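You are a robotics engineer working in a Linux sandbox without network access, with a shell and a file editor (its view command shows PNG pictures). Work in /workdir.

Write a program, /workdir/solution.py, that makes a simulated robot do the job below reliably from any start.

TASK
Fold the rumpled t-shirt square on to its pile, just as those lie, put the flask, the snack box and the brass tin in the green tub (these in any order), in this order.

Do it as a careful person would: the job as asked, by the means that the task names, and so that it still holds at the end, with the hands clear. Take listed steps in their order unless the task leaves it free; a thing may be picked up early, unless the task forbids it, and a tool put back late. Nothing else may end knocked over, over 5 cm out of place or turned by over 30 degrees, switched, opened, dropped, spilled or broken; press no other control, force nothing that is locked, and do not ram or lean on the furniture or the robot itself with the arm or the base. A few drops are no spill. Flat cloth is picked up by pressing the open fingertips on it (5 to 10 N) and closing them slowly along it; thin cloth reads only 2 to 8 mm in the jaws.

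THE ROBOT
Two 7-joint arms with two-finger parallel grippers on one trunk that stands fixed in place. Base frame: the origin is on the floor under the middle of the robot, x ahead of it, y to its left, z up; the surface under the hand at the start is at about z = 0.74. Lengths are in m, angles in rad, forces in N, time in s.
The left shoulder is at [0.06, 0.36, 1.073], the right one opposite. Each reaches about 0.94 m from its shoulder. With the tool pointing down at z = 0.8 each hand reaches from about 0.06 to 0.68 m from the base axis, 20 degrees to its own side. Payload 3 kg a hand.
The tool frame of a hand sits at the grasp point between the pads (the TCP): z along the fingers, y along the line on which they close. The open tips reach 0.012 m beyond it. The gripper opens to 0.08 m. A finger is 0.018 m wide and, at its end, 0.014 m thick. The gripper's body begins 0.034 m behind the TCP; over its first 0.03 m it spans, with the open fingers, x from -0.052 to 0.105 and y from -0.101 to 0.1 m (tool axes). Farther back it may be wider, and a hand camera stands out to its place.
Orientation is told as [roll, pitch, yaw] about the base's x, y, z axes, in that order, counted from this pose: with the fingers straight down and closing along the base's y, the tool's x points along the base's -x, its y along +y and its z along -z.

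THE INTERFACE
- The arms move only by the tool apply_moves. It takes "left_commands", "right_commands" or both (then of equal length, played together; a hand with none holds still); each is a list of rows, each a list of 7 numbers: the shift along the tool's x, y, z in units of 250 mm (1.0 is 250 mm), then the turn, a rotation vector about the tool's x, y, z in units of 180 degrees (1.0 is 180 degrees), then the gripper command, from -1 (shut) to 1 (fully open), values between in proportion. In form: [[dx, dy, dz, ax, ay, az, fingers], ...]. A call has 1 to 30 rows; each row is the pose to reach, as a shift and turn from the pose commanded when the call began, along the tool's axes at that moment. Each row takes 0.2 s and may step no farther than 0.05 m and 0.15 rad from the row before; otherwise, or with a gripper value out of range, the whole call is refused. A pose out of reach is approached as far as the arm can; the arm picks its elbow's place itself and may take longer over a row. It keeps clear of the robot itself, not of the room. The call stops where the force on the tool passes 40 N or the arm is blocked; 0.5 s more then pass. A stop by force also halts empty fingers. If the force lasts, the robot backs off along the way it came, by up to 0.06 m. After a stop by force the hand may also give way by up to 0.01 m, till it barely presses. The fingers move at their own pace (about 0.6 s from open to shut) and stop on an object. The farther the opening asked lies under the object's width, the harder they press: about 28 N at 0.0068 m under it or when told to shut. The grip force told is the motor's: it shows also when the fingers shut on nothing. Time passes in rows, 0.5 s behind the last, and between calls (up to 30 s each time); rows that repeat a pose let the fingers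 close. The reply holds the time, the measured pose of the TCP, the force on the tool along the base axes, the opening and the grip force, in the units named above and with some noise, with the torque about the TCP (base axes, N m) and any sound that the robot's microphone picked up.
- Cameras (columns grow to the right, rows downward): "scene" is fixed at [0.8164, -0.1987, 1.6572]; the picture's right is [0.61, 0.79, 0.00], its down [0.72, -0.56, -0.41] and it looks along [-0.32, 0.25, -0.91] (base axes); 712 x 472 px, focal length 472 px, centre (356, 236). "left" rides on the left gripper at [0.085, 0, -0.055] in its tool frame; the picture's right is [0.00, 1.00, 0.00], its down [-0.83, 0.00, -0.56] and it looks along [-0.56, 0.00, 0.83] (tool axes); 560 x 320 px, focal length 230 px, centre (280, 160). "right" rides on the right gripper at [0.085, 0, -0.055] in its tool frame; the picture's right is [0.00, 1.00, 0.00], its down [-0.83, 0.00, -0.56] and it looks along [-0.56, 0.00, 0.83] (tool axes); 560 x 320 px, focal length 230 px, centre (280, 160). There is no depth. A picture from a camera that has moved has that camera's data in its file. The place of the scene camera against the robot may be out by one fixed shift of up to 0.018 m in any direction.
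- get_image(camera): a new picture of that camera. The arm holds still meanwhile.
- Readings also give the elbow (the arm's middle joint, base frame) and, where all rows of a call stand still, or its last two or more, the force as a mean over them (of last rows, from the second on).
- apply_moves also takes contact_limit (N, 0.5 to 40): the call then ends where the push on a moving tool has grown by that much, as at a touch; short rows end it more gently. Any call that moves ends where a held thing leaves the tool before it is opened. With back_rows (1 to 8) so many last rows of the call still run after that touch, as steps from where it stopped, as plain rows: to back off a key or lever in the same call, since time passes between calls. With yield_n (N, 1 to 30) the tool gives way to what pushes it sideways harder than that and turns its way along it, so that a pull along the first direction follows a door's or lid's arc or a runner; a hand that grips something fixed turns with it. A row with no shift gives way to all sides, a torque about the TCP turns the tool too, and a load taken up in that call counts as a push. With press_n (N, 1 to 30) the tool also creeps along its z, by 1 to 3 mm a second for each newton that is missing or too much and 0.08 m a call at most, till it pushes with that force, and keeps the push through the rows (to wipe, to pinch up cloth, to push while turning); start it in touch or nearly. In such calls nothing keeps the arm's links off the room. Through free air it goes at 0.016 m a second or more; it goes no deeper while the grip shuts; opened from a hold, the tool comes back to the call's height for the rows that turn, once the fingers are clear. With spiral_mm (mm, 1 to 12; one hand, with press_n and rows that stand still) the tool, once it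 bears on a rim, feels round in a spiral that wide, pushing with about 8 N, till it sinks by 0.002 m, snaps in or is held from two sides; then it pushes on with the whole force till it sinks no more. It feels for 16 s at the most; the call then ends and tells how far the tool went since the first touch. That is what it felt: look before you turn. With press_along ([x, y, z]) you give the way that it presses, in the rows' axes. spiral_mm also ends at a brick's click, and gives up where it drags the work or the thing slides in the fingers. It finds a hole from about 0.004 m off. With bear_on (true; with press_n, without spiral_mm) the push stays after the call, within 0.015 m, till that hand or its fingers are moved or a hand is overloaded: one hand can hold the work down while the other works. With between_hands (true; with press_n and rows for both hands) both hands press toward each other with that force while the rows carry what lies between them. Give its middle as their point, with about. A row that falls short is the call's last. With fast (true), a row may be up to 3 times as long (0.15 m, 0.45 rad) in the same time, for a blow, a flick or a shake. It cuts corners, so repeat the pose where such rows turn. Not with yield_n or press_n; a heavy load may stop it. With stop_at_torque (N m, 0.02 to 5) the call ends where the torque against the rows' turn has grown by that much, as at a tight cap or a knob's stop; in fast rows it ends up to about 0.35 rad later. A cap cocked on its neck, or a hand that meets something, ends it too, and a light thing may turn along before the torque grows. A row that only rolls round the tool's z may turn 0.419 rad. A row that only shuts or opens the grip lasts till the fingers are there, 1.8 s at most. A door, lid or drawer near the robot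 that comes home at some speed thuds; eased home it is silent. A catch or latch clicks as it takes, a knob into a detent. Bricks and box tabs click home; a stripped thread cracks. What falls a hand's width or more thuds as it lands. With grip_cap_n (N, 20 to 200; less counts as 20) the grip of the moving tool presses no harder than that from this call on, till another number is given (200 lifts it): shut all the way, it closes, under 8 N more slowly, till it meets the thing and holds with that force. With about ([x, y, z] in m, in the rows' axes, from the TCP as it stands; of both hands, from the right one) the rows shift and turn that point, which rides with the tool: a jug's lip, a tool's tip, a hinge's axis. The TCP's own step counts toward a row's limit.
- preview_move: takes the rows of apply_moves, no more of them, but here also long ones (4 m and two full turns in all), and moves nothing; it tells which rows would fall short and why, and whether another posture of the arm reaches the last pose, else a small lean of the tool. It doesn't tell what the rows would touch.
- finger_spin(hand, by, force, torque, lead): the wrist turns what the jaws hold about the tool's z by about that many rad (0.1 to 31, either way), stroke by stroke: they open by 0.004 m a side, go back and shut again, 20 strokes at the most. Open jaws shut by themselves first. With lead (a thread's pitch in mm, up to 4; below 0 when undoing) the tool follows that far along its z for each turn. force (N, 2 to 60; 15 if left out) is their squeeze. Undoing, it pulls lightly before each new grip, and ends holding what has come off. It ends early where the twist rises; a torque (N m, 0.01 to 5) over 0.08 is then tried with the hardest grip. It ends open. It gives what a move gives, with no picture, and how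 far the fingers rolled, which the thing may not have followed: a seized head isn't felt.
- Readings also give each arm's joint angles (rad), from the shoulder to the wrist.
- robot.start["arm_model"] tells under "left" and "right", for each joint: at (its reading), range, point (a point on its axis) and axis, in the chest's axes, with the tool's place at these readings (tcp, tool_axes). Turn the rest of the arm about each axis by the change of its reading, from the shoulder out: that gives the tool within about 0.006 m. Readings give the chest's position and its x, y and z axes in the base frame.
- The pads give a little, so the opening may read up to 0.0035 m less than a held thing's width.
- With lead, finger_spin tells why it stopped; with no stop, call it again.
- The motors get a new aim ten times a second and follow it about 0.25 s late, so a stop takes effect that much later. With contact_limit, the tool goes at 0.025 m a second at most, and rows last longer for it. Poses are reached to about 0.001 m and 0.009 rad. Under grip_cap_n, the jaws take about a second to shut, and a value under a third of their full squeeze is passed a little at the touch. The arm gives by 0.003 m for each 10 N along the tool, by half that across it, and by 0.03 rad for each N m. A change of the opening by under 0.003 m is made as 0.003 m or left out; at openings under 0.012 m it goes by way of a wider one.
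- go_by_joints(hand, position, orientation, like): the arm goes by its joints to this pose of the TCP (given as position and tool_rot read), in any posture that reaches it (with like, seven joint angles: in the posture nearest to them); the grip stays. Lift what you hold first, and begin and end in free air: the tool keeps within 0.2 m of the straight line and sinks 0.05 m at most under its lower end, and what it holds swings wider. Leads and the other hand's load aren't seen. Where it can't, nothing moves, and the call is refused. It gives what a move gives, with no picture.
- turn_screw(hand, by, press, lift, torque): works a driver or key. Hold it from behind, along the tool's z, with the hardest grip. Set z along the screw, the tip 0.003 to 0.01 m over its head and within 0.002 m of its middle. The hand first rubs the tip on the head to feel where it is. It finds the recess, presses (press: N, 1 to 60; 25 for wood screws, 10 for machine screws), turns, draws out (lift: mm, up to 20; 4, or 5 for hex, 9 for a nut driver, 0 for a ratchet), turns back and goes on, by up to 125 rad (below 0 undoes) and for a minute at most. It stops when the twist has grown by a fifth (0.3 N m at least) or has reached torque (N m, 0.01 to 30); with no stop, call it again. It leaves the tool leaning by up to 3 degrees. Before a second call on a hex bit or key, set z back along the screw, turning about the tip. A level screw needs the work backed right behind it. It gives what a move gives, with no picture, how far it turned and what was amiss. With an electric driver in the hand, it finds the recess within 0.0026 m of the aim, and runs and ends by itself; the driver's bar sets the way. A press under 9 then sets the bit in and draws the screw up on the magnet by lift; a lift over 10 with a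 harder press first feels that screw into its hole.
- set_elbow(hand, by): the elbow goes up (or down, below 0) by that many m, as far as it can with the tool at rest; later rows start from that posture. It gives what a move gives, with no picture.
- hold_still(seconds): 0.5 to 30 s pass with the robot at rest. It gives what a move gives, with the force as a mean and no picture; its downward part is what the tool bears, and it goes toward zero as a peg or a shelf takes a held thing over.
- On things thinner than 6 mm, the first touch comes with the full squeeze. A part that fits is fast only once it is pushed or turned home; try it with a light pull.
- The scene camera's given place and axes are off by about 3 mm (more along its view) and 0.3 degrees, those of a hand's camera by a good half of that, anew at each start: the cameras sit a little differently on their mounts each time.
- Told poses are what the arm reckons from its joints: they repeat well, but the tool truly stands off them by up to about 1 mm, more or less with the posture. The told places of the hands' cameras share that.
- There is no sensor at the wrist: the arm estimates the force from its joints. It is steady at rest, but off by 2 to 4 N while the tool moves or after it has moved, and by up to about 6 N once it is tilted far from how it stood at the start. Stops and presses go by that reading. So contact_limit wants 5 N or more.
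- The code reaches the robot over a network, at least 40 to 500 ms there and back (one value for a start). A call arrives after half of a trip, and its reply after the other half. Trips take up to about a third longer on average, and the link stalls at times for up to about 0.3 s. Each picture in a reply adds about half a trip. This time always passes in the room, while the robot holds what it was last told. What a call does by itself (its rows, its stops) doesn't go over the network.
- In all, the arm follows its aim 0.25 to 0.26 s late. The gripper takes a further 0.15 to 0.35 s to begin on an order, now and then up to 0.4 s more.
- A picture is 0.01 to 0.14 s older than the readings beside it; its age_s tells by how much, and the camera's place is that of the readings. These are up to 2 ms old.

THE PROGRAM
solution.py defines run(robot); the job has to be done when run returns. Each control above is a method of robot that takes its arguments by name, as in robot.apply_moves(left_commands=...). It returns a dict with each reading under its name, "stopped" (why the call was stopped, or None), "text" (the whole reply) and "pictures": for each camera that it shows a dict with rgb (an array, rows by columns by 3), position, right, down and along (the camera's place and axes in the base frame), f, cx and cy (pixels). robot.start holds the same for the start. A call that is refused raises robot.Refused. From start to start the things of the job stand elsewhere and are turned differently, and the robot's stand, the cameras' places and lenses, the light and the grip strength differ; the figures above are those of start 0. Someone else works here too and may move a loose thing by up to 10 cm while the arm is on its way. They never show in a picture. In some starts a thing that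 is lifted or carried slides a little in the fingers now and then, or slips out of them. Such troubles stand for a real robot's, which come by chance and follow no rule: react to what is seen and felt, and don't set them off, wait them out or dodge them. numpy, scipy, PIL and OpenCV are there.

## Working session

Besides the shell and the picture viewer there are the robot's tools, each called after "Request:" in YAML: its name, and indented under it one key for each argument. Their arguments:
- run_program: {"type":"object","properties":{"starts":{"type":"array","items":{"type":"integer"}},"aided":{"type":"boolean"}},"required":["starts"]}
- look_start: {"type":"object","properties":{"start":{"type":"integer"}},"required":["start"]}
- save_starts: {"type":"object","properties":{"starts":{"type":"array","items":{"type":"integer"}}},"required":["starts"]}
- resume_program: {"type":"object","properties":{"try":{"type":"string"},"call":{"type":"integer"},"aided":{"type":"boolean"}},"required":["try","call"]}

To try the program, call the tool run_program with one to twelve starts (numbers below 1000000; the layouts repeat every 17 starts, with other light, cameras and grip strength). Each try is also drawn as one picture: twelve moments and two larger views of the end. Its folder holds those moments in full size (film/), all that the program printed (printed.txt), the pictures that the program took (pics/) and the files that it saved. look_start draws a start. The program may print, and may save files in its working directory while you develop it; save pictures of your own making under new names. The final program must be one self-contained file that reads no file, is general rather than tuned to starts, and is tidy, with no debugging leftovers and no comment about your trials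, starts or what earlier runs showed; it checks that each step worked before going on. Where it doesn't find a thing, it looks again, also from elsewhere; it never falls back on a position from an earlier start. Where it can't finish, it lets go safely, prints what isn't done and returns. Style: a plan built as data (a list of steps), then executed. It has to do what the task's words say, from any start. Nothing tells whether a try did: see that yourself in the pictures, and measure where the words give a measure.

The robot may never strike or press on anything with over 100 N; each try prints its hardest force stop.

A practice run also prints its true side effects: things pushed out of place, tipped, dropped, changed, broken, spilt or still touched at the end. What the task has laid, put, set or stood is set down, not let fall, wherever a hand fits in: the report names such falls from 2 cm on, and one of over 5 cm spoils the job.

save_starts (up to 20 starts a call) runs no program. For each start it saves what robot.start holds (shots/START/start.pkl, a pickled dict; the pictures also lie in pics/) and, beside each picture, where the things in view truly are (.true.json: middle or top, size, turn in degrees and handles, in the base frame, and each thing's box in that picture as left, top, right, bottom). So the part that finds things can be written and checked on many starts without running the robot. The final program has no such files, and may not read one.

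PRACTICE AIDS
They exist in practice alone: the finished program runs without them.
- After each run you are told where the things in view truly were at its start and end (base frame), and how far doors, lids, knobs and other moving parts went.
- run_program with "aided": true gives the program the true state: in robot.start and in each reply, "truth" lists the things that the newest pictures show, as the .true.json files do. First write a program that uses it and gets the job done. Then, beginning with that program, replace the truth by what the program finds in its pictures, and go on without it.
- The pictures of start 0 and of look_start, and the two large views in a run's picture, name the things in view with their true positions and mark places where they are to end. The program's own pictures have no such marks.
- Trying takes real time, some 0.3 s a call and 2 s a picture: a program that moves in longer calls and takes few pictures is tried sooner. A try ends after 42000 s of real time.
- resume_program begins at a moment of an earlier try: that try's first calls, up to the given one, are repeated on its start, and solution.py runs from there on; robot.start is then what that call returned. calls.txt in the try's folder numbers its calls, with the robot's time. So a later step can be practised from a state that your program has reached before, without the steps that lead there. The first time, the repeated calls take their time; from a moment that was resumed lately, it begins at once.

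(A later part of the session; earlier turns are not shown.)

```bash
cd /workdir; cat src/4_things*
```

```text
# ---------------------------------------------------------------------------------------------
# Handling the rigid things.
# ---------------------------------------------------------------------------------------------

# height: of the TCP over the thing's foot; width: between the pads; opening: on the way in
Grasp = namedtuple("Grasp", "height width opening")
GRASPS = {"tub": Grasp(0.028, 0.004, 0.04), "flask": Grasp(0.108, 0.05, 0.08),
          "snack box": Grasp(0.026, 0.053, 0.08), "brass tin": Grasp(0.028, 0.054, 0.08)}
TUB_FLOOR = TABLE + 0.005
PLACES_IN_TUB = {"snack box": (-0.033, 0.024), "brass tin": (0.03, -0.042), "flask": (0.05, 0.035)}
SURVEY = {"right": [(x, -0.5) for x in (0.38, 0.52, 0.66, 0.80)],
          "left": [(x, 0.08) for x in (0.38, 0.52, 0.66, 0.80)]}
SMALL_THINGS = ("flask", "snack box", "brass tin")
# a flask on its side is gripped as high as one that stood on this floor
FALLEN = TABLE + 0.028 - GRASPS["flask"].height
PILE_STAND = Box(np.array([0.52, -0.145]), -0.3, KINDS["pile"].sides)
PUSH_STEP = 0.023
SHARPEST_BEND = 4.0


def steered(start, goal, side):
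    """Centres and headings on a bend, a straight and a bend that take a pushed box toward a goal.

    The box moves square to one of its sides: `side` quarter turns from its heading.
    """
    error = goal.centre - start.centre
    bend = SHARPEST_BEND * np.linspace(0, length(error), 3 + int(length(error) / PUSH_STEP))
    turn = np.clip(wrap(goal.heading - start.heading), -bend[-1], bend[-1])
    headings = start.heading + np.clip(np.linspace(-1, 1, 201)[:, None], np.maximum(-bend, turn - bend[::-1]),
                                       np.minimum(bend, turn + bend[::-1]))
    steps = unit((headings[:, 1:] + headings[:, :-1]) / 2 + side * QUARTER)
    tracks = np.cumsum(np.moveaxis(steps, 0, -1), axis=1)
    k = np.argmax(tracks[:, -1] @ error / length(tracks[:, -1]))
    scale = tracks[k, -1] @ error / length(tracks[k, -1]) ** 2
    return start.centre + scale * np.vstack([[0, 0], tracks[k]]), headings[k]


class Bench:
    """The table with the rigid things on it."""

    def __init__(self, rig):
        self.rig = rig
        self.low = self.high = None
        self.things, self.homes, self.floors = {}, {}, {}
        self.overview, self.shirt = [], None
        self.chance = np.random.default_rng(0)

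    def note(self, name, box, floor=TABLE):
        self.things[name], self.floors[name] = box, floor
        self.rig.obstacles[name] = (box, floor + KINDS[name].height)

    def all_but(self, *names):
        """The other things on the table, the shirt included, with the heights of their tops."""
        shapes = dict(self.rig.obstacles, **({"shirt": (self.shirt, TABLE + 0.075)} if self.shirt else {}))
        return [(name, *shape) for name, shape in shapes.items() if name not in names]

    def look_over(self, shift=0.0):
        return [picture for hand, spots in SURVEY.items()
                for picture in self.rig.look_down(np.array(spots) + [0, shift], 0.5, [hand])]

    def survey(self):
        pictures = self.overview
        for shift in (0.0, 0.12, -0.12):
            pictures += self.look_over(shift)
            table = find_table(pictures)
            found = {name: find_thing(pictures, name) for name in KINDS}
            missing = [name for name, box in found.items() if box is None] + ["table"] * (table is None)
            if not missing:
                break
        else:
            raise Trouble("could not find: " + ", ".join(missing))
        self.low, self.high = table
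        self.rig.wall = self.high[0] + 0.02
        for name, box in found.items():
            self.note(name, box)
        self.face_pile()

    def face_pile(self):
        """Let the pile's heading point to the end at which its collars lie."""
        pile, top = self.see("pile"), TABLE + KINDS["pile"].height
        picture, = self.rig.look_down([pile.centre], 0.42)
        headings = pile.heading + np.array([0, np.pi])
        contrasts = [find_collar(picture, Lie(pile.centre + 0.1 * unit(heading), heading + np.pi), top)[0]
                     for heading in headings]
        self.note("pile", pile._replace(heading=wrap(headings[np.argmax(contrasts)])))

    def spot(self, name, pictures):
        """Take note of where the pictures show a thing. Tells whether they do."""
        fallen = find_fallen_flask(pictures) if name == "flask" else None
        floor, heading = max(self.floors[name], TABLE), self.things[name].heading
        box = find_thing(pictures, name, floor)
        if fallen:
            self.note(name, fallen, FALLEN)
        elif box:
            self.note(name, box._replace(heading=heading + wrap(box.heading - heading, np.pi)), floor)
        return bool(fallen or box)

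    def see(self, name):
        """Look at a thing from right above; if it is not there, all round that place."""
        height = max(self.floors[name] - TABLE, 0) + KINDS[name].height + (0.28 if name in SMALL_THINGS else 0.36)
        for _ in range(3):
            last = self.things[name].centre
            if not (self.spot(name, self.rig.look_down([last], height, period=QUARTER))
                    or self.spot(name, self.rig.look_down(last + np.outer([-0.14, 0, 0.14], [1, 0]), 0.5))
                    or self.spot(name, self.look_over())):
                raise Trouble(f"the {name} is not to be seen")
            if length(self.things[name].centre - last) < 0.03:
                break
        return self.things[name]

    def busy_areas(self):
        """Where the shirt is worked on, and where the pile and the pushing hand pass."""
        far, pile = max(0.88, self.low[0] + 0.53), self.things["pile"]
        centres, headings = steered(pile, self.pile_stand(), 1)
        return [Box(np.array([(self.low[0] + far) / 2, 0.02]), 0.0, (far - self.low[0], 0.64)),
                Box(pile.centre - [0, 0.08], pile.heading, (0.28, 0.3)),
                *(Box(centre, heading, (0.28, 0.24)) for centre, heading in zip(centres[::3], headings[::3]))]

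    def pile_stand(self):
        """Where both hands reach the pile, turned so that one is not right behind the other."""
        return PILE_STAND._replace(centre=np.maximum(PILE_STAND.centre, [self.low[0] + 0.1, -np.inf]))

    def room_at(self, name, heading, centres, areas, ignore=()):
        """How much room a thing would have at each of the centres."""
        rim = Box(np.zeros(2), heading, KINDS[name].sides).rim()
        rims = centres[:, None] + np.vstack([rim, rim / 2, [0, 0]])
        room = np.min([area.gap(rims).min(axis=1) for area in areas], axis=0, initial=1.0)
        room -= 0.05 * (name == "flask")
        for other, box, _ in self.all_but(name, *ignore):
            spare = 0.07 if "flask" in (name, other) else 0.035
            room = np.minimum(room, box.gap(rims).min(axis=1) - spare)
        return room

    def free_spots(self, name, areas, ignore=(), both_hands=False):
        """Places on the table for a thing, the best first."""
        axes = [np.arange(low, high, 0.015) for low, high in zip(self.low, self.high)]
        centres = np.array(list(itertools.product(*axes)))
        spans = np.array([length(centres - arm.shoulder[:2]) for arm in self.rig.arms.values()])
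        span = (spans.max(axis=0) if both_hands else spans.min(axis=0)) - 0.07 * (name == "tub")
        effort = 0.3 * span if both_hands else 0.03 * length(centres - self.things[name].centre)
        spots = []
        first = self.homes.get(name, self.things[name]).heading
        for heading in first + wrap(np.array([0, QUARTER]) - first, np.pi) if name == "tub" else (first,):
            half = Box(np.zeros(2), heading, KINDS[name].sides).rim().max(axis=0)
            inset = half - 0.015 if name == "tub" else np.full(2, 0.05)
            fits = ((centres > self.low + inset) & (centres < self.high - inset - [0.05, 0])).all(axis=1)
            fits &= (span > 0.33) & (span < 0.85) & (length(centres) > 0.38)
            room = self.room_at(name, heading, centres, areas, ignore)
            cost = effort + 0.9 * np.maximum(0, span - 0.76) - np.minimum(room, 0.05)
            spots += [(cost[k], Box(centres[k], heading, KINDS[name].sides))
                      for k in np.flatnonzero(fits & (room > -0.02))]
        kept = []
        for _, box in sorted(spots, key=lambda spot: spot[0]):
            if len(kept) < 8 and all(length(box.centre - other.centre) > 0.06 for other in kept):
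                kept.append(box)
        return kept

    def holds(self, name, hand):
        """Ways of gripping a thing: the place of the TCP from its middle, and the yaw."""
        box = self.things[name]
        if name == "tub":
            walls = [(box.heading + k * QUARTER, box.sides[k % 2] / 2 - 0.004) for k in range(4)]
            return [(out * unit(angle), yaw, 5 * (out - 0.08)) for angle, out in walls
                    for yaw in usable_yaws(hand, angle + QUARTER, np.pi)]
        is_round = name != "snack box" and self.floors[name] != FALLEN
        yaws = usable_yaws(hand, 0.0, 0.49) if is_round else usable_yaws(hand, box.heading, np.pi)
        return [(np.zeros(2), yaw, 0.0) for yaw in yaws]

    def carry_heights(self, name, line):
        """How high the thing's foot has to be along a line, to pass over what is in the way."""
        radius = length(KINDS[name].sides) / 2 + 0.025
        heights = np.full(len(line), TABLE + 0.025)
        for _, box, top in self.all_but(name):
            heights = np.maximum(heights, np.where(box.gap(line) < radius, top + 0.025, 0))
        return ndimage.maximum_filter1d(heights, 3, mode="nearest")

    def carrying(self, name, line, floor, hold, lean, turn):
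        """The legs of a carry along a line: over, down, across, down again and away.

        A flask that has fallen over is tipped upright on the way.
        """
        grasp, (offset, yaw, _) = GRASPS[name], hold
        tipping = (self.floors[name] == FALLEN) * QUARTER * np.cos(yaw - self.things[name].heading)
        above = grasp.height + 0.025 * lean * (name == "tub")
        path = np.array([way(xy + spun(offset, part * turn), z + above, yaw + part * turn,
                             (part * tipping - lean) * unit(yaw + part * turn), 0.0)
                         for (*xy, z), part in zip(line, np.linspace(0, 1, len(line)))])
        hover = np.array([KINDS[name].height - grasp.height + 0.095, 0.04, 0.02, 0])[:, None]
        take, put = np.tile(path[0], (4, 1)), np.tile(path[-1], (4, 1))
        take[:, 2], put[:, 2] = self.floors[name] + above, floor + above
        take[:, :3] -= hover * axes_of(path[0])[:, 2]
        put[:, :3] -= hover * axes_of(path[-1])[:, 2]
        take[:, 6], put[:3, 6] = grasp.opening, grasp.width + 0.014
        return [take[:1], take[1:], np.vstack([path, put[3] + [0, 0, 0.025, 0, 0, 0, 0]]), put[3:], put[2::-1]]

    def plan_carry(self, name, goal, floor, misses):
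        """The best way of taking a thing to a goal. After misses, other ways get a chance."""
        box, in_tub = self.things[name], floor != TABLE
        low_in_tub = in_tub and name != "flask"
        period = 2 * np.pi if name == "tub" else np.pi if low_in_tub else QUARTER
        leans = (0, 0.25, 0.5) if name == "tub" else (0, 0.15, -0.15) if low_in_tub else (0, 0.25, -0.2, 0.5, 0.75)
        line = np.linspace(box.centre, goal.centre, 3 + int(length(goal.centre - box.centre) / 0.04))
        line = np.c_[line, self.carry_heights(name, line)]
        choices = []
        for hand in HANDS:
            shoulder = self.rig.arms[hand].shoulder[:2]
            if max(length(xy - shoulder) for xy in (box.centre, goal.centre)) > 0.97:
                continue
            options = []
            for hold, lean in itertools.product(self.holds(name, hand), leans):
                start = box.heading if name in ("tub", "snack box") else hold[1]
                turns = wrap(goal.heading - start, period) + period * np.arange(-2, 3)
                options += [Option(self.carrying(name, line, floor, hold, lean, turn),
                                   hold[2] + 2.5 * abs(lean) + 0.3 * abs(turn) + min(misses, 3) * self.chance.random())
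                            for turn in turns[np.abs(turns) < 2.4]]
            choices.append(self.rig.choose({hand: options}, (name, "tub") if in_tub else (name,)))
        return min(choices, key=lambda choice: choice.cost, default=Choice({}, {}, np.inf))

    def aim_again(self, name, hand, legs):
        """From right over a small thing, look once more and mend the legs. False if it has moved."""
        floor, planned = self.floors[name], self.things[name]
        box = find_thing([self.rig.picture(hand)], name, floor)
        if box is None:
            return False
        self.note(name, box, floor)
        turn = wrap(box.heading - planned.heading, np.pi) * (name == "snack box")
        if length(box.centre - planned.centre) > 0.015 or abs(turn) > 0.2:
            return False
        for pose in (*legs[0], *legs[1], legs[2][0]):
            pose[:2] += box.centre - planned.centre
            pose[3] += turn
        return self.rig.move({hand: legs[0]})

    def carry(self, name, choice, floor):
        """Take a thing up and set it down. Tells whether it stayed in the hand all the way."""
        rig, grasp = self.rig, GRASPS[name]
        (hand, legs), = choice.legs.items()
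        rig.begin(choice)
        if name != "tub" and self.floors[name] != FALLEN and not self.aim_again(name, hand, legs):
            return False
        held = rig.play(choice, 1, contact_limit=10)
        if held:
            rig.move({hand: [rig.changed(hand, opening=0.0)]}, grip_cap_n=20 if name == "snack box" else 200)
            held = 0.6 * grasp.width - 0.0017 < rig.width(hand) < grasp.width + 0.005
        if not held:
            rig.move({hand: [rig.changed(hand, opening=grasp.opening), legs[0][0]]}, grip_cap_n=200)
            return False
        box, take, set_down = self.things[name], legs[1][-1], legs[3][0][2] - 0.002
        self.homes.setdefault(name, box)
        arrived = rig.play(choice, 2, step=0.016 if name == "flask" else 0.03)
        turn = rig.aim[hand][3] - take[3]
        box = Box(rig.aim[hand][:2] + spun(box.centre - take[:2], turn), box.heading + turn, box.sides)
        if not arrived:
            set_down, floor = set_down + TABLE - floor, TABLE
        if rig.width(hand) > grasp.width / 3:
            rig.move({hand: [rig.changed(hand, (0, 0, set_down - rig.aim[hand][2]))]}, contact_limit=6)
        else:
            arrived = False
        rig.move({hand: [rig.changed(hand, opening=legs[4][0][6])]})
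        rig.move({hand: [rig.changed(hand, legs[4][-1][:3] - legs[3][0][:3])]}, grip_cap_n=200)
        self.note(name, box, floor)
        return arrived

    def bring(self, name, goals_of, floor=TABLE, tolerance=0.03):
        """Bring a thing to the first of its goals that can be reached, and see that it is there.

        Where no single carry does that with ease, it is first set down where both hands reach it.
        """
        self.see(name)
        relays = 0
        for misses in range(8):
            goal, choice = self.first_carry(name, goals_of(), floor, misses)
            if choice.cost > TOO_COSTLY * 0.7 and relays < 2:
                relays += 1
                _, relay = self.first_carry(name, self.free_spots(name, [], both_hands=True), TABLE, misses)
                if relay.cost < min(choice.cost, TOO_COSTLY):
                    self.carry(name, relay, TABLE)
                    self.see(name)
                    continue
            if choice.cost > TOO_COSTLY:
                raise Trouble(f"no safe way to carry the {name}")
            arrived = self.carry(name, choice, floor)
            if length(self.see(name).centre - goal.centre) < tolerance and arrived and self.floors[name] != FALLEN:
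                return
        raise Trouble(f"the {name} did not get to its place")

    def first_carry(self, name, goals, floor, misses):
        """The first goal that a carry reaches with ease; else the one that it reaches best."""
        best = (None, Choice({}, {}, np.inf))
        for goal in goals:
            choice = self.plan_carry(name, goal, floor, misses)
            if choice.cost < best[1].cost:
                best = (goal, choice)
            if choice.cost < TOO_COSTLY / 2:
                break
        return best

    def clear_room(self):
        """Set the tub and the small things aside, out of the way of the shirt and the pile."""
        def room(name, areas):
            return self.room_at(name, self.things[name].heading, self.things[name].centre[None], areas)[0]

        busy = self.busy_areas()
        for_tub = [self.things["tub"]] + self.free_spots("tub", busy, SMALL_THINGS)[:1]
        kept_clear = busy + [box._replace(sides=np.add(box.sides, 0.07)) for box in for_tub]
        waiting, troubles = [name for name in SMALL_THINGS if room(name, kept_clear) < 0.01] + ["tub"], {}
        for name in waiting * 2:
            if name in waiting:
                try:
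                    self.bring(name, partial(self.free_spots, name, busy if name == "tub" else kept_clear))
                    waiting.remove(name)
                except Trouble as trouble:
                    troubles[name] = trouble
        for name in waiting:
            if room(name, busy) < 0:
                raise troubles[name]

    def put_tub_back(self):
        home = self.homes.get("tub")
        if home is None:
            return
        if self.shirt and self.shirt.gap(home.rim()).min() < 0:
            raise Trouble("the shirt lies where the tub stood")
        self.bring("tub", lambda: [home], tolerance=0.015)

    def put_in_tub(self, name):
        def goals():
            tub = self.see("tub")
            return [Box(tub.centre + spun(PLACES_IN_TUB[name], tub.heading), tub.heading + QUARTER, KINDS[name].sides)]

        self.bring(name, goals, TUB_FLOOR)

    def fetch_pile(self):
        self.homes.setdefault("pile", self.see("pile"))
        self.slide_pile(self.pile_stand(), 0.035)

    def put_pile_back(self):
        if "pile" in self.homes:
            self.slide_pile(self.homes["pile"], 0.025)

    def slide_pile(self, goal, tolerance):
        """Push the pile over the table with the two open fingertips of one hand."""
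        rig, pile = self.rig, self.things["pile"]
        for _ in range(10):
            if length(goal.centre - pile.centre) < tolerance and abs(wrap(goal.heading - pile.heading)) < 0.2:
                return
            end, choice = self.plan_push(pile, goal)
            rig.begin(choice)
            if rig.play(choice, 1, contact_limit=10) and rig.play(choice, 2, step=0.007):
                rig.play(choice, 3, step=0.014)
            (hand, legs), = choice.legs.items()
            self.note("pile", end._replace(centre=end.centre + (rig.aim[hand] - legs[3][-1])[:2]), self.floors["pile"])
            rig.move({hand: rig.aim[hand] + legs[4] - legs[3][-1]})
            pile = self.see("pile")
        raise Trouble("the pile did not get to its place")

    def plan_push(self, pile, goal):
        """As long a push toward the goal as a hand makes with ease, and where that leaves the pile."""
        along, across = spun(goal.centre - pile.centre, -pile.heading)
        side = int(np.sign(across)) if 2 * abs(across) > abs(along) else 2 * int(along < 0)
        centres, headings = steered(pile, goal, side)
        loaded = self.floors["pile"] > TABLE
        leans, pushes = (0.25, 0.12) if loaded else (0.25, 0.12, 0.02), []
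        for count in sorted({min(count, len(centres)) for count in (16, 11, 7)}, reverse=True):
            rows = np.r_[0, 0, 1:count, count - 1, count - 1]
            normals = headings[rows] + side * QUARTER
            behind = pile.sides[side % 2] / 2 + np.r_[0.035, 0.035, np.full(count - 1, 0.01), 0.035, 0.035]
            xy = centres[rows] - behind[:, None] * unit(normals).T
            heights = np.r_[0.08, np.full(count, 0.006), 0.012, 0.08]
            for hand in HANDS:
                options = []
                for yaw, lean in itertools.product(usable_yaws(hand, normals[0], np.pi), leans):
                    ways = tips_at(xy, heights, yaw + normals - normals[0], lean * unit(normals).T, WIDE_OPEN)
                    camera_over_shirt = loaded and np.cos(yaw - normals[0]) < 0
                    options.append(Option([ways[:1], ways[1:2], ways[2:3], ways[3:-2], ways[-2:]],
                                          (8 + 16 * loaded) * (0.25 - lean) + 2 * camera_over_shirt))
                end = Box(centres[count - 1], headings[count - 1], pile.sides)
                pushes.append((end, self.rig.choose({hand: options}, ("pile",))))
            if min(choice.cost for _, choice in pushes) < 2.5:
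                break
        return min(pushes, key=lambda push: push[1].cost)
```

```bash
cd /workdir; cat src/5_cloth* src/6_plan*
```

```text
# ---------------------------------------------------------------------------------------------
# Handling the cloth: pinch it, let it hang, and draw it down on to the table or the pile.
# ---------------------------------------------------------------------------------------------

# opening: before the fingers shut; height: of the pressed cloth; firm: reading of a good hold
Pinch = namedtuple("Pinch", "opening height firm")
FLAT_PINCH = Pinch(0.03, 0.002, 0.0021)
CORNER_PINCH = Pinch(0.03, 0.0032, 0.0021)
DEEP_PINCH = Pinch(0.056, 0.005, 0.0038)
PILE_PINCH = Pinch(0.056, 0.054, 0.0021)
RELEASE_LEAN = 0.4
CATCH_BEARING = -1.3

# inward: the direction on the table that is to point at the other hand once the cloth hangs
# along: the hand's place then, from the middle of the line that the cloth hangs from
Grip = namedtuple("Grip", "xy inward closing pinch along")
# axis: of that line; forward: the way the hands go last; upright: share of the lift that is
# straight up; track: rows of x, y, height and how far the cloth's top has lain down (-1 to 1)
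Lay = namedtuple("Lay", "axis forward upright track")


class Cloth:
    """Takes up the cloth with one hand or both, and lays it down again."""

    def __init__(self, rig):
        self.rig = rig

    def carried(self, hand, xy, height, yaw, tilt):
        """Ways of the shut hand: tilted further where its reach needs that, and clear of the table."""
        tilt = tilt + self.rig.arms[hand].reach_tilt(tips_at(xy, height, yaw, tilt, 0.0))
        ways = tips_at(xy, height, yaw, tilt, 0.0)
        ways[..., 2] = np.maximum(ways[..., 2], TABLE + 0.012 - (axes_of(ways)[..., 2, :] @ HAND_CORNERS.T).min(axis=-1))
        return ways

    def laying(self, hand, lay, along, yaw, splay):
        """The ways of a hand through a lay, and those on which it then leaves the cloth."""
        track = np.array(lay.track, float) + [*(along * unit(lay.axis)), 0, 0]
        homeward = 0.2 * unit(bearing(HOME[hand][:2] - track[-1, :2]))
        away = [track[-1] + [*(ahead * unit(lay.forward) + part * homeward), up, 0]
                for ahead, up, part in ((0.02, 0.004, 0), (0.04, 0.03, 0), (0.04, 0.06, 0), (0, 0.19, 1))]
        rows = np.vstack([track, away])
        tilt = -RELEASE_LEAN * rows[:, 3:] * unit(lay.forward) - splay * np.sign(along) * unit(lay.axis)
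        tilt[-1] = 0
        ways = self.carried(hand, rows[:, :2], rows[:, 2], yaw, tilt)
        ways[len(track):, 6] = 0.02
        return ways[:len(track)], ways[len(track):]

    def options(self, hand, grip, middle, swing, lay, skews):
        """A hand's ways of coming down on a grip, lifting it with a swing, and laying it."""
        outward = lay.axis + np.pi * (grip.along < 0)
        turn = swing + wrap(outward + np.pi - grip.inward - swing)
        share = np.r_[0, np.linspace(0, 1, 7)][:, None]
        radius = (1 - share) * length(grip.xy - middle) + share * abs(grip.along)
        xy = (1 - share) * middle + share * lay.track[0][:2] + radius * unit(outward - (1 - share[:, 0]) * swing).T
        height = np.r_[grip.pinch.height + 0.037, lay.track[0][2] * np.minimum(1, lay.upright + 1.2 * share[1:, 0])]
        steps = np.array([0.07, 0.022, 0.011, 0.005, 0]) + grip.pinch.height
        leaning, options = np.minimum(1, 3 * share), []
        for skew, pitch, splay in itertools.product(skews, (0, 0.15, -0.15, 0.3, -0.3, -0.55), (0, 0.15, 0.3, 0.45)):
            for yaw in usable_yaws(hand, grip.closing + skew - QUARTER, np.pi):
                down = tips_at(grip.xy, steps, yaw, pitch * unit(yaw), grip.pinch.opening)
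                turns = share[:, 0] * turn
                tilt = leaning * splay * unit(grip.inward + turns).T + (1 - leaning) * pitch * unit(yaw + turns).T
                up = self.carried(hand, xy, height, yaw + turns, tilt)
                options.append(Option([down[:1], down[1:], up, *self.laying(hand, lay, grip.along, yaw + turn, splay)],
                                      3 * abs(skew) + 2 * abs(pitch) + splay + 0.05 * abs(yaw)))
        return options

    def plan(self, grips, lay, skews):
        """The best choice of hands and postures for the grips. A single grip is the right hand's."""
        middle = np.mean([grip.xy for grip in grips], axis=0)
        if len(grips) == 1:
            return self.rig.choose({"right": self.options("right", grips[0], middle, 0.0, lay, skews)})
        choices = [Choice({}, {}, np.inf)]
        for held in (dict(zip(HANDS, grips)), dict(zip(HANDS, grips[::-1]))):
            first = wrap(bearing(held["left"].xy - middle) - QUARTER)
            last = wrap(lay.axis - QUARTER * np.sign(held["left"].along))
            if max(abs(first), abs(last)) < 2.0:
                choices.append(self.rig.choose({hand: self.options(hand, grip, middle, last - first, lay, skews)
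                                                for hand, grip in held.items()}))
        return min(choices, key=lambda choice: choice.cost)

    def best(self, candidates, skews=(0.0,)):
        """Of candidates given as cost, grips and lay: the best one's choice and lay, or two Nones."""
        least, best = np.inf, (None, None)
        for cost, grips, lay in sorted(candidates, key=lambda candidate: candidate[0]):
            if cost < least:
                choice = self.plan(grips, lay, skews)
                if choice.cost < TOO_COSTLY and cost + choice.cost < least:
                    least, best = cost + choice.cost, (choice, lay)
        return best

    def holding(self, hands):
        return all(self.rig.width(hand) > 0.0006 for hand in hands)

    def pinch(self, choice, pinch):
        """Press the open fingertips on the cloth and shut them. Tells whether all hands hold."""
        rig = self.rig
        idle = {hand: rig.force(hand)[2] for hand in choice.legs}
        rig.play(choice, 1)
        empty = list(choice.legs)
        for attempt in range(3):
            if attempt:
                rig.move({hand: [rig.changed(hand, opening=pinch.opening + 0.008 * attempt)] for hand in empty})
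            for _ in range(4):
                lacks = {hand: 8 + 4 * attempt - abs(rig.force(hand)[2] - idle[hand]) for hand in empty}
                if all(-6 < lack < 4 for lack in lacks.values()):
                    break
                rig.move({hand: [rig.changed(hand, (0, 0, -0.00035 * lack))] for hand, lack in lacks.items()})
            rig.move({hand: [rig.changed(hand, opening=0.0)] for hand in empty})
            empty = [hand for hand in empty if rig.width(hand) < pinch.firm / (1 + attempt // 2)]
            if not empty:
                return True
        return False

    def lift(self, choice, pinch):
        """Pinch the cloth and lift it. If that fails, let go and tell so."""
        self.rig.begin(choice)
        if self.pinch(choice, pinch) and self.rig.play(choice, 2) and self.holding(choice.legs):
            return True
        self.let_go(choice.legs)
        return False

    def lay(self, layings, pace):
        """Lay the cloth down and leave it. Tells whether it was held to the end."""
        rig = self.rig
        if not (rig.move({hand: ways for hand, (ways, _) in layings.items()}, step=pace) and self.holding(layings)):
            self.let_go(layings)
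            return False
        rig.move({hand: [rig.changed(hand, opening=away[0, 6])] for hand, (_, away) in layings.items()})
        rig.move({hand: away[:-1] for hand, (_, away) in layings.items()}, step=0.02)
        rig.move({hand: away[-1:] for hand, (_, away) in layings.items()})
        return True

    def handle(self, choice, pinch, pace):
        return self.lift(choice, pinch) and self.lay({hand: legs[3:] for hand, legs in choice.legs.items()}, pace)

    def let_go(self, hands):
        """Draw whatever is still held down toward the middle of the table, and open the hands."""
        rig = self.rig
        middle = np.mean([rig.aim[hand][:3] for hand in hands], axis=0)
        if middle[2] > TABLE + 0.13:
            shift = 0.2 * unit(bearing([0.6, 0.0] - middle[:2]))
            rig.move({hand: [self.carried(hand, rig.aim[hand][:2] + shift, np.float64(0.09), rig.aim[hand][3],
                                          rig.aim[hand][4:6].clip(-0.3, 0.3))] for hand in hands})
        rig.move({hand: [rig.changed(hand, opening=0.05)] for hand in hands})
        rig.move({hand: [rig.changed(hand, (0, 0, 0.08))] for hand in hands})

    @staticmethod
    def catching(tip, tilt, crowded=0):
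        """The left hand's ways of coming up under a tip that hangs in the air.

        Where a second tip crowds it from one side, a finger first sweeps it away from that one.
        """
        steps = [(0.12, 0, -0.045), (0.01, 0, -0.04)]
        steps += [(0, 0, 0.001), (0, 0.036, 0.003), (0, 0.038, 0.017)] if crowded else [(0, 0, 0.016)]
        return np.array([way(tip[:2] - spun([back, crowded * aside], CATCH_BEARING), tip[2] + up,
                             CATCH_BEARING, tilt * unit(CATCH_BEARING), 0.042) for back, aside, up in steps])

    def catch(self, lay):
        """With the left hand, take the sleeve that hangs lowest from the right hand."""
        rig = self.rig
        top = rig.aim["right"][:3]
        views = np.array([way(top[:2] - 0.3 * unit(yaw), top[2] - 0.43, yaw, 1.2 * unit(yaw))
                          for yaw in CATCH_BEARING + np.array([-0.5, 0, 0.5])])
        views[:, :3] -= axes_of(views) @ CAMERA_ON_TOOL
        laying = self.laying("left", lay, 0.22, CATCH_BEARING, 0.15)
        choice = rig.choose({"left": [Option([views, self.catching(top - [0, 0, 0.44], tilt), *laying], 8 * (1.9 - tilt))
                                      for tilt in (1.9, 1.75, 1.6, 1.45)]})
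        rig.swing_out("left", 0.0)
        rig.enter(choice)
        for _ in range(4):
            pictures = []
            for view in views:
                rig.move({"left": [view]})
                pictures.append(rig.picture("left"))
            tip, crowded = hanging_sleeve(pictures, top)
            if tip is None:
                return False
            ways = self.catching(tip, length(choice.legs["left"][1][0, 4:6]), crowded)
            if rig.move({"left": ways[:2]}) and rig.move({"left": ways[2:]}, step=0.014):
                rig.move({"left": [rig.changed("left", opening=0.0)]})
                if rig.width("left") > 0.001:
                    return True
            rig.move({"left": ways[[-1, 1, 0]]})
        return False


# ---------------------------------------------------------------------------------------------
# Spreading and folding the shirt.
# ---------------------------------------------------------------------------------------------

HANG = np.array([0.56, -0.12, 0.72])
HAND_RANGE = (0.28, 0.92)
FOLD_ROLL = 0.012
FOLDED_TOP = TABLE + 0.06
SKEWS = (0.0, 0.4, -0.4, 0.8, -0.8)
FLAT_ENOUGH, DOUBLED_ENOUGH, FRONT_SHOWS = 0.86, 0.89, 0.022
SMOOTH_DOUBLED, SMOOTH_FOLDED = 0.14, 0.25


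class Shirt:
    """The shirt: what it looks like now, and the moves that take it a stage on."""

    def __init__(self, rig, bench):
        self.rig, self.bench, self.cloth = rig, bench, Cloth(rig)
        self.sight = self.close_up = None

    def take_in(self, pictures):
        shadows = []
        for name, picture in itertools.product(("pile", "brass tin"), pictures):
            box, top = self.rig.obstacles[name]
            eye, rim = np.array(picture["position"]), box.rim(0.016)
            raised = eye[:2] + (rim - eye[:2]) * (eye[2] - TABLE) / (eye[2] - top)
            shadows.append(cv2.convexHull(np.vstack([rim, raised]).astype(np.float32))[:, 0])
        self.sight = Sight(pictures, self.bench.low + 0.005, self.bench.high, shadows)
        if self.sight.area > 0.005:
            self.bench.shirt = self.sight.extent()
        return self.sight.whole

    def find(self):
        if not self.take_in(self.bench.overview):
            self.search()

    def search(self):
        if not self.take_in(self.bench.look_over()):
            self.take_in(self.bench.look_over(-0.12) + self.bench.look_over(0.12))
        if self.sight.area < 0.005:
            raise Trouble("the shirt is not to be seen")

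    def look(self):
        centre, _, sides = self.bench.shirt
        for offsets, height in (([0.0], np.clip(1.45 * max(sides), 0.35, 0.44)), ([-0.14, 0.14], 0.5)):
            if self.take_in(self.rig.look_down(centre + np.outer(offsets, [1, 0]), height)):
                return
        self.search()

    def face_up(self, lie):
        """The lie, set right by the collar, if the collar's front shows; else None."""
        self.close_up, = self.rig.look_down([lie.place([0, 0.03])], 0.303)
        contrast, neck = find_collar(self.close_up, lie, TABLE + 0.003)
        return lie._replace(neck=neck) if contrast > FRONT_SHOWS else None

    def prepare(self, candidates, skews=(0.0,)):
        """The best of the candidates. The shirt is looked for next where that one lays it."""
        choice, lay = self.cloth.best(candidates, skews)
        if choice:
            self.bench.shirt = Box(np.mean([lay.track[1][:2], lay.track[-1][:2]], axis=0), 0.0, (0.3, 0.3))
        return choice, lay

    def along_table(self, forward, drop):
        """The lay, toward the robot or away from it, of cloth that hangs by `drop`."""
        near, back = self.bench.low[0], -np.cos(forward)
        end = max(0.41, near + 0.045) if back > 0 else max(0.79, near + 0.42)
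        start = np.clip(end + back * (drop + 0.11), *HAND_RANGE)
        return Lay(QUARTER, forward, 0.4, [(x, -0.02, height, laid) for x, height, laid in (
            (np.clip(start, 0.5, 0.66), drop + 0.04, 0), (start, drop + 0.03, 0),
            (end + back * 0.1, 0.08, 0.3), (end, 0.012, 1))])

    def hang_and_spread(self):
        """Hang the shirt by a sleeve, take the other one too, and lay out what hangs between."""
        lay = self.along_table(np.pi, 0.33)
        up = lay._replace(upright=0.5, track=[(*(HANG + [0, 0.22, 0]), 0)] + lay.track)
        grips = [Grip(self.sight.foothold(tip, direction), direction + np.pi, direction, CORNER_PINCH, -0.22)
                 for tip, direction in self.sight.cuffs()[:2] + self.sight.tips()]
        choice, _ = self.prepare([(9 * rank, [grip], up) for rank, grip in enumerate(grips)], SKEWS)
        if not choice:
            raise Trouble("no corner of the shirt is in reach")
        if self.cloth.lift(choice, CORNER_PINCH):
            hands = HANDS if self.cloth.catch(lay) else ("right",)
            span = np.clip(length(self.rig.aim["left"][:3] - self.rig.aim["right"][:3]) - 0.01, 0.2, 0.5)
            if "left" not in hands:
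                self.rig.go_home(["left"])
            self.cloth.lay({hand: self.cloth.laying(hand, lay, SIDE[hand] * span / 2, self.rig.aim[hand][3], 0.15)
                            for hand in hands}, 0.04)

    def spread_by(self, corners, closings, drop, turn_over=None):
        """Lift the shirt by two corners and lay it out. False if the arms cannot do that."""
        ends = [self.sight.foothold(corner, closing) for corner, closing in zip(corners, closings)]
        span, axis = length(ends[0] - ends[1]) + 0.004, bearing(ends[0] - ends[1])
        body_side = np.sign((self.sight.points.mean(axis=0) - ends[0]) @ unit(axis - QUARTER))
        candidates = []
        for sense, forward in itertools.product((1, -1), (np.pi, 0.0)):
            grips = [Grip(xy, axis + np.pi * (1 - k), closing, CORNER_PINCH, sense * span * (0.5 - k))
                     for k, (xy, closing) in enumerate(zip(ends, closings))]
            if turn_over in (None, sense * body_side * np.cos(forward) > 0):
                candidates.append((abs(wrap(axis - sense * QUARTER)) + 5 * (forward == 0), grips,
                                   self.along_table(forward, drop)))
        choice, _ = self.prepare(candidates, SKEWS[:3])
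        if choice:
            self.cloth.handle(choice, CORNER_PINCH, 0.04)
        return bool(choice)

    def spread_by_hem(self, corners, turn_over=None):
        return self.spread_by(corners, [bearing(corners[0] - corners[1]) + QUARTER] * 2, LENGTH - 0.01, turn_over)

    def spread_by_sleeves(self):
        """After a lay by a sleeve and a hem corner, the other sleeve shows its cuff."""
        tips = self.sight.tips(2.2)
        for cuff in self.sight.cuffs()[:2] if tips else []:
            other = max(tips, key=lambda tip: length(tip[0] - cuff[0]))
            if cuff[0][0] > other[0][0] + 0.1 and length(other[0] - cuff[0]) > 0.38:
                return self.spread_by(*zip(cuff, other), 0.33)
        return False

    def double(self, lie):
        """Lift the flat shirt by its middle line and lay it down doubled, the collar's half on top."""
        ends = [self.sight.foothold(lie.place([side * (HALF_WIDTH - 0.011), CREASE]), lie.heading, 0.022, 6)
                for side in (1, -1)]
        span = length(ends[0] - ends[1]) + 0.003
        grips = [Grip(xy, lie.heading + side * QUARTER, lie.heading, FLAT_PINCH, side * span / 2)
                 for side, xy in zip((1, -1), ends)]
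        candidates = []
        for shift in (0.0, -0.03, 0.03, -0.055, -0.075):
            x, y = max(0.56, self.bench.low[0] + 0.2) + shift, PILE_STAND.centre[1] + 0.165 + CREASE
            track = [(x, y - short, height, laid) for short, height, laid in (
                (0.3, 0.25, 0), (0.32, 0.22, 0), (0.14, 0.06, 0.5), (0.08, 0.03, 0.8), (FLAT_PINCH.opening / 2, 0.015, 1))]
            candidates.append((30 * abs(shift), grips, Lay(0.0, QUARTER, 1.0, track)))
        choice, _ = self.prepare(candidates)
        if choice:
            self.cloth.handle(choice, FLAT_PINCH, 0.03)
        return bool(choice)

    def spread_and_double(self):
        """Work on the shirt, whatever it looks like, until it lies doubled with its front up."""
        moves = ["none"]
        for _ in range(14):
            self.look()
            if moves[-1] == "double":
                lie, match = self.sight.fit(DOUBLED)
                limit = SMOOTH_DOUBLED * moves.count("double")
                if match > DOUBLED_ENOUGH and self.face_up(lie) and pleats(self.close_up, lie, TABLE, 0.11) < limit:
                    return
            lie, match = self.sight.fit(FLAT)
            if match > FLAT_ENOUGH:
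                hem, front = lie.place([[HALF_WIDTH, LENGTH], [-HALF_WIDTH, LENGTH]]), self.face_up(lie)
                if front and self.double(front):
                    moves.append("double")
                    continue
                done = self.spread_by_hem(hem, not front) and "turn"
            else:
                hem = self.sight.hem() if moves[-1] not in ("hem", "turn") else None
                done = hem is not None and (self.spread_by_hem(hem, False) or self.spread_by_hem(hem, True)) and "hem"
                done = done or moves[-1] == "hang" and self.spread_by_sleeves() and "sleeves"
            if not done:
                self.hang_and_spread()
            moves.append(done or "hang")
        raise Trouble("the shirt could not be spread")

    def fold_onto_pile(self):
        """Lift the doubled shirt by one side's fold line and lay it on the pile in a Z.

        The far side comes down first, the middle is laid back over it, and the side that hangs
        from the hands goes under last.
        """
        self.look()
        lie, match = self.sight.fit(DOUBLED)
        front = self.face_up(lie)
        if match < DOUBLED_ENOUGH or not front:
            raise Trouble("the shirt no longer lies doubled")
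        across = unit(lie.heading + QUARTER)
        lie = lie._replace(neck=lie.neck + across * ((front.neck - lie.neck) @ across))
        pile, top = self.rig.obstacles["pile"]
        collar, free = pile.heading, 2 * SIDE_FOLD - DEEP_PINCH.opening / 2
        middle = lie.place([0, CREASE / 2])
        candidates = []
        for side in (1, -1):
            ends = [self.sight.foothold(lie.place([side * (SIDE_FOLD - FOLD_ROLL), down]), lie.heading + QUARTER, 0.024, 6)
                    for down in (0.048, CREASE)]
            grips = [Grip(xy, lie.heading + np.pi * k, lie.heading + QUARTER, DEEP_PINCH, (middle - xy) @ unit(lie.heading))
                     for k, xy in enumerate(ends)]
            forward = collar + side * QUARTER
            track = [(*(pile.centre - (SIDE_FOLD + past) * unit(forward)), top - TABLE + height, laid)
                     for past, height, laid in (
                         (-0.21, 0.35, 0), (-0.21, 0.34, 0), (free - 0.081, 0.075, -0.3), (free - 0.041, 0.06, -0.3),
                         (0.03, free - 0.021, 0), (-0.005, free - 0.013, 0.3), (0.045 - free, 0.05, 1), (-free, 0.022, 1))]
            candidates.append((0.0, grips, Lay(collar, forward, 0.9, track)))
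        choice, _ = self.prepare(candidates)
        if not choice or not self.cloth.handle(choice, DEEP_PINCH, 0.028):
            raise Trouble("the shirt was not laid on the pile")
        self.bench.shirt = None
        self.bench.note("pile", pile, FOLDED_TOP - KINDS["pile"].height)

    def check_fold(self):
        """The shirt has to keep within the pile's outline and show its collar in the middle."""
        pile = self.bench.things["pile"]
        picture, = self.rig.look_down([pile.centre], 0.42, period=QUARTER)
        outlines = [on_plane(picture, outline, FOLDED_TOP) for outline in whole_blobs(picture, "yellow")]
        outline = max(outlines, key=len, default=np.zeros((1, 2)))
        if pile.gap(outline).max() > 0.02 or np.ptp(outline, axis=0).min() < SIDE_FOLD:
            raise Trouble("the shirt sticks out over the pile")
        lie = Lie(pile.centre + 0.1 * unit(pile.heading), pile.heading + np.pi)
        contrast, neck = find_collar(picture, lie, FOLDED_TOP)
        if contrast < FRONT_SHOWS or abs((neck - lie.neck) @ unit(pile.heading + QUARTER)) > 0.024:
            raise Trouble("the collar does not show in the middle")
        if pleats(picture, lie, FOLDED_TOP, 0.075) > SMOOTH_FOLDED:
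            raise Trouble("the shirt is not smooth")

    def take_off_pile(self):
        """Draw the shirt off the fetched pile to the left, to begin anew."""
        pile = self.bench.things["pile"]
        if length(pile.centre - PILE_STAND.centre) > 0.12:
            return
        self.bench.note("pile", pile)
        self.take_in(self.bench.look_over())
        spots, pinch = [pile.centre], PILE_PINCH
        if self.sight.area > 0.008:
            if pile.gap(self.sight.points).min() > 0.04 or self.sight.fit(DOUBLED)[1] > FLAT_ENOUGH:
                return
            tips = sorted((tip for tip, _ in self.sight.tips()), key=pile.gap, reverse=True)
            spots, pinch = [self.sight.foothold(tip, QUARTER) for tip in tips[:3]], CORNER_PINCH
        x = max(0.46, self.bench.low[0] + 0.12)
        lay = Lay(QUARTER, np.pi, 0.9, [(x + 0.08, 0.17, 0.42, 0), (x + 0.08, 0.17, 0.25, 0), (x, 0.17, 0.03, 1)])
        choice, _ = self.prepare([(0.0, [Grip(xy, QUARTER, QUARTER, pinch, -0.001)], lay) for xy in spots], SKEWS)
        if choice:
            self.cloth.handle(choice, pinch, 0.04)


# ---------------------------------------------------------------------------------------------
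# The plan.
# ---------------------------------------------------------------------------------------------

# needs: the step that has to have worked before this one is tried
# remedy: what is done after a failure, before the step is tried anew
Step = namedtuple("Step", "title actions needs remedy", defaults=("look over the table", ()))
ROUNDS = 3


def make_plan(bench, shirt):
    return [
        Step("look over the table", [bench.survey, shirt.find], needs=None),
        Step("make room", [bench.clear_room]),
        Step("fold the shirt on to the pile",
             [shirt.spread_and_double, bench.fetch_pile, shirt.fold_onto_pile, shirt.check_fold],
             needs="make room", remedy=[shirt.take_off_pile, bench.put_pile_back]),
        Step("put the pile back", [bench.put_pile_back]),
        Step("put the tub back", [bench.put_tub_back]),
        Step("put the snack box in the tub", [partial(bench.put_in_tub, "snack box")]),
        Step("put the brass tin in the tub", [partial(bench.put_in_tub, "brass tin")]),
        Step("put the flask in the tub", [partial(bench.put_in_tub, "flask")]),
        Step("take the hands away", [bench.rig.go_home], needs=None),
    ]


def carry_out(step, failures):
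    """Do a step, after its remedy anew if it fails. Tells what went wrong in the end, or None."""
    trouble = None
    for _ in range(ROUNDS if step.remedy else 1):
        try:
            for action in [*step.remedy, *step.actions] if trouble else step.actions:
                action()
            return None
        except failures as failure:
            trouble = failure
    return trouble


def run(robot):
    rig = Rig(robot)
    bench = Bench(rig)
    done = {None}
    for step in make_plan(bench, Shirt(rig, bench)):
        if step.needs in done:
            trouble = carry_out(step, (Trouble, robot.Refused))
        else:
            trouble = f"'{step.needs}' has to come first"
        if trouble:
            print(f"Not done: {step.title} ({trouble})")
        else:
            done.add(step.title)
```

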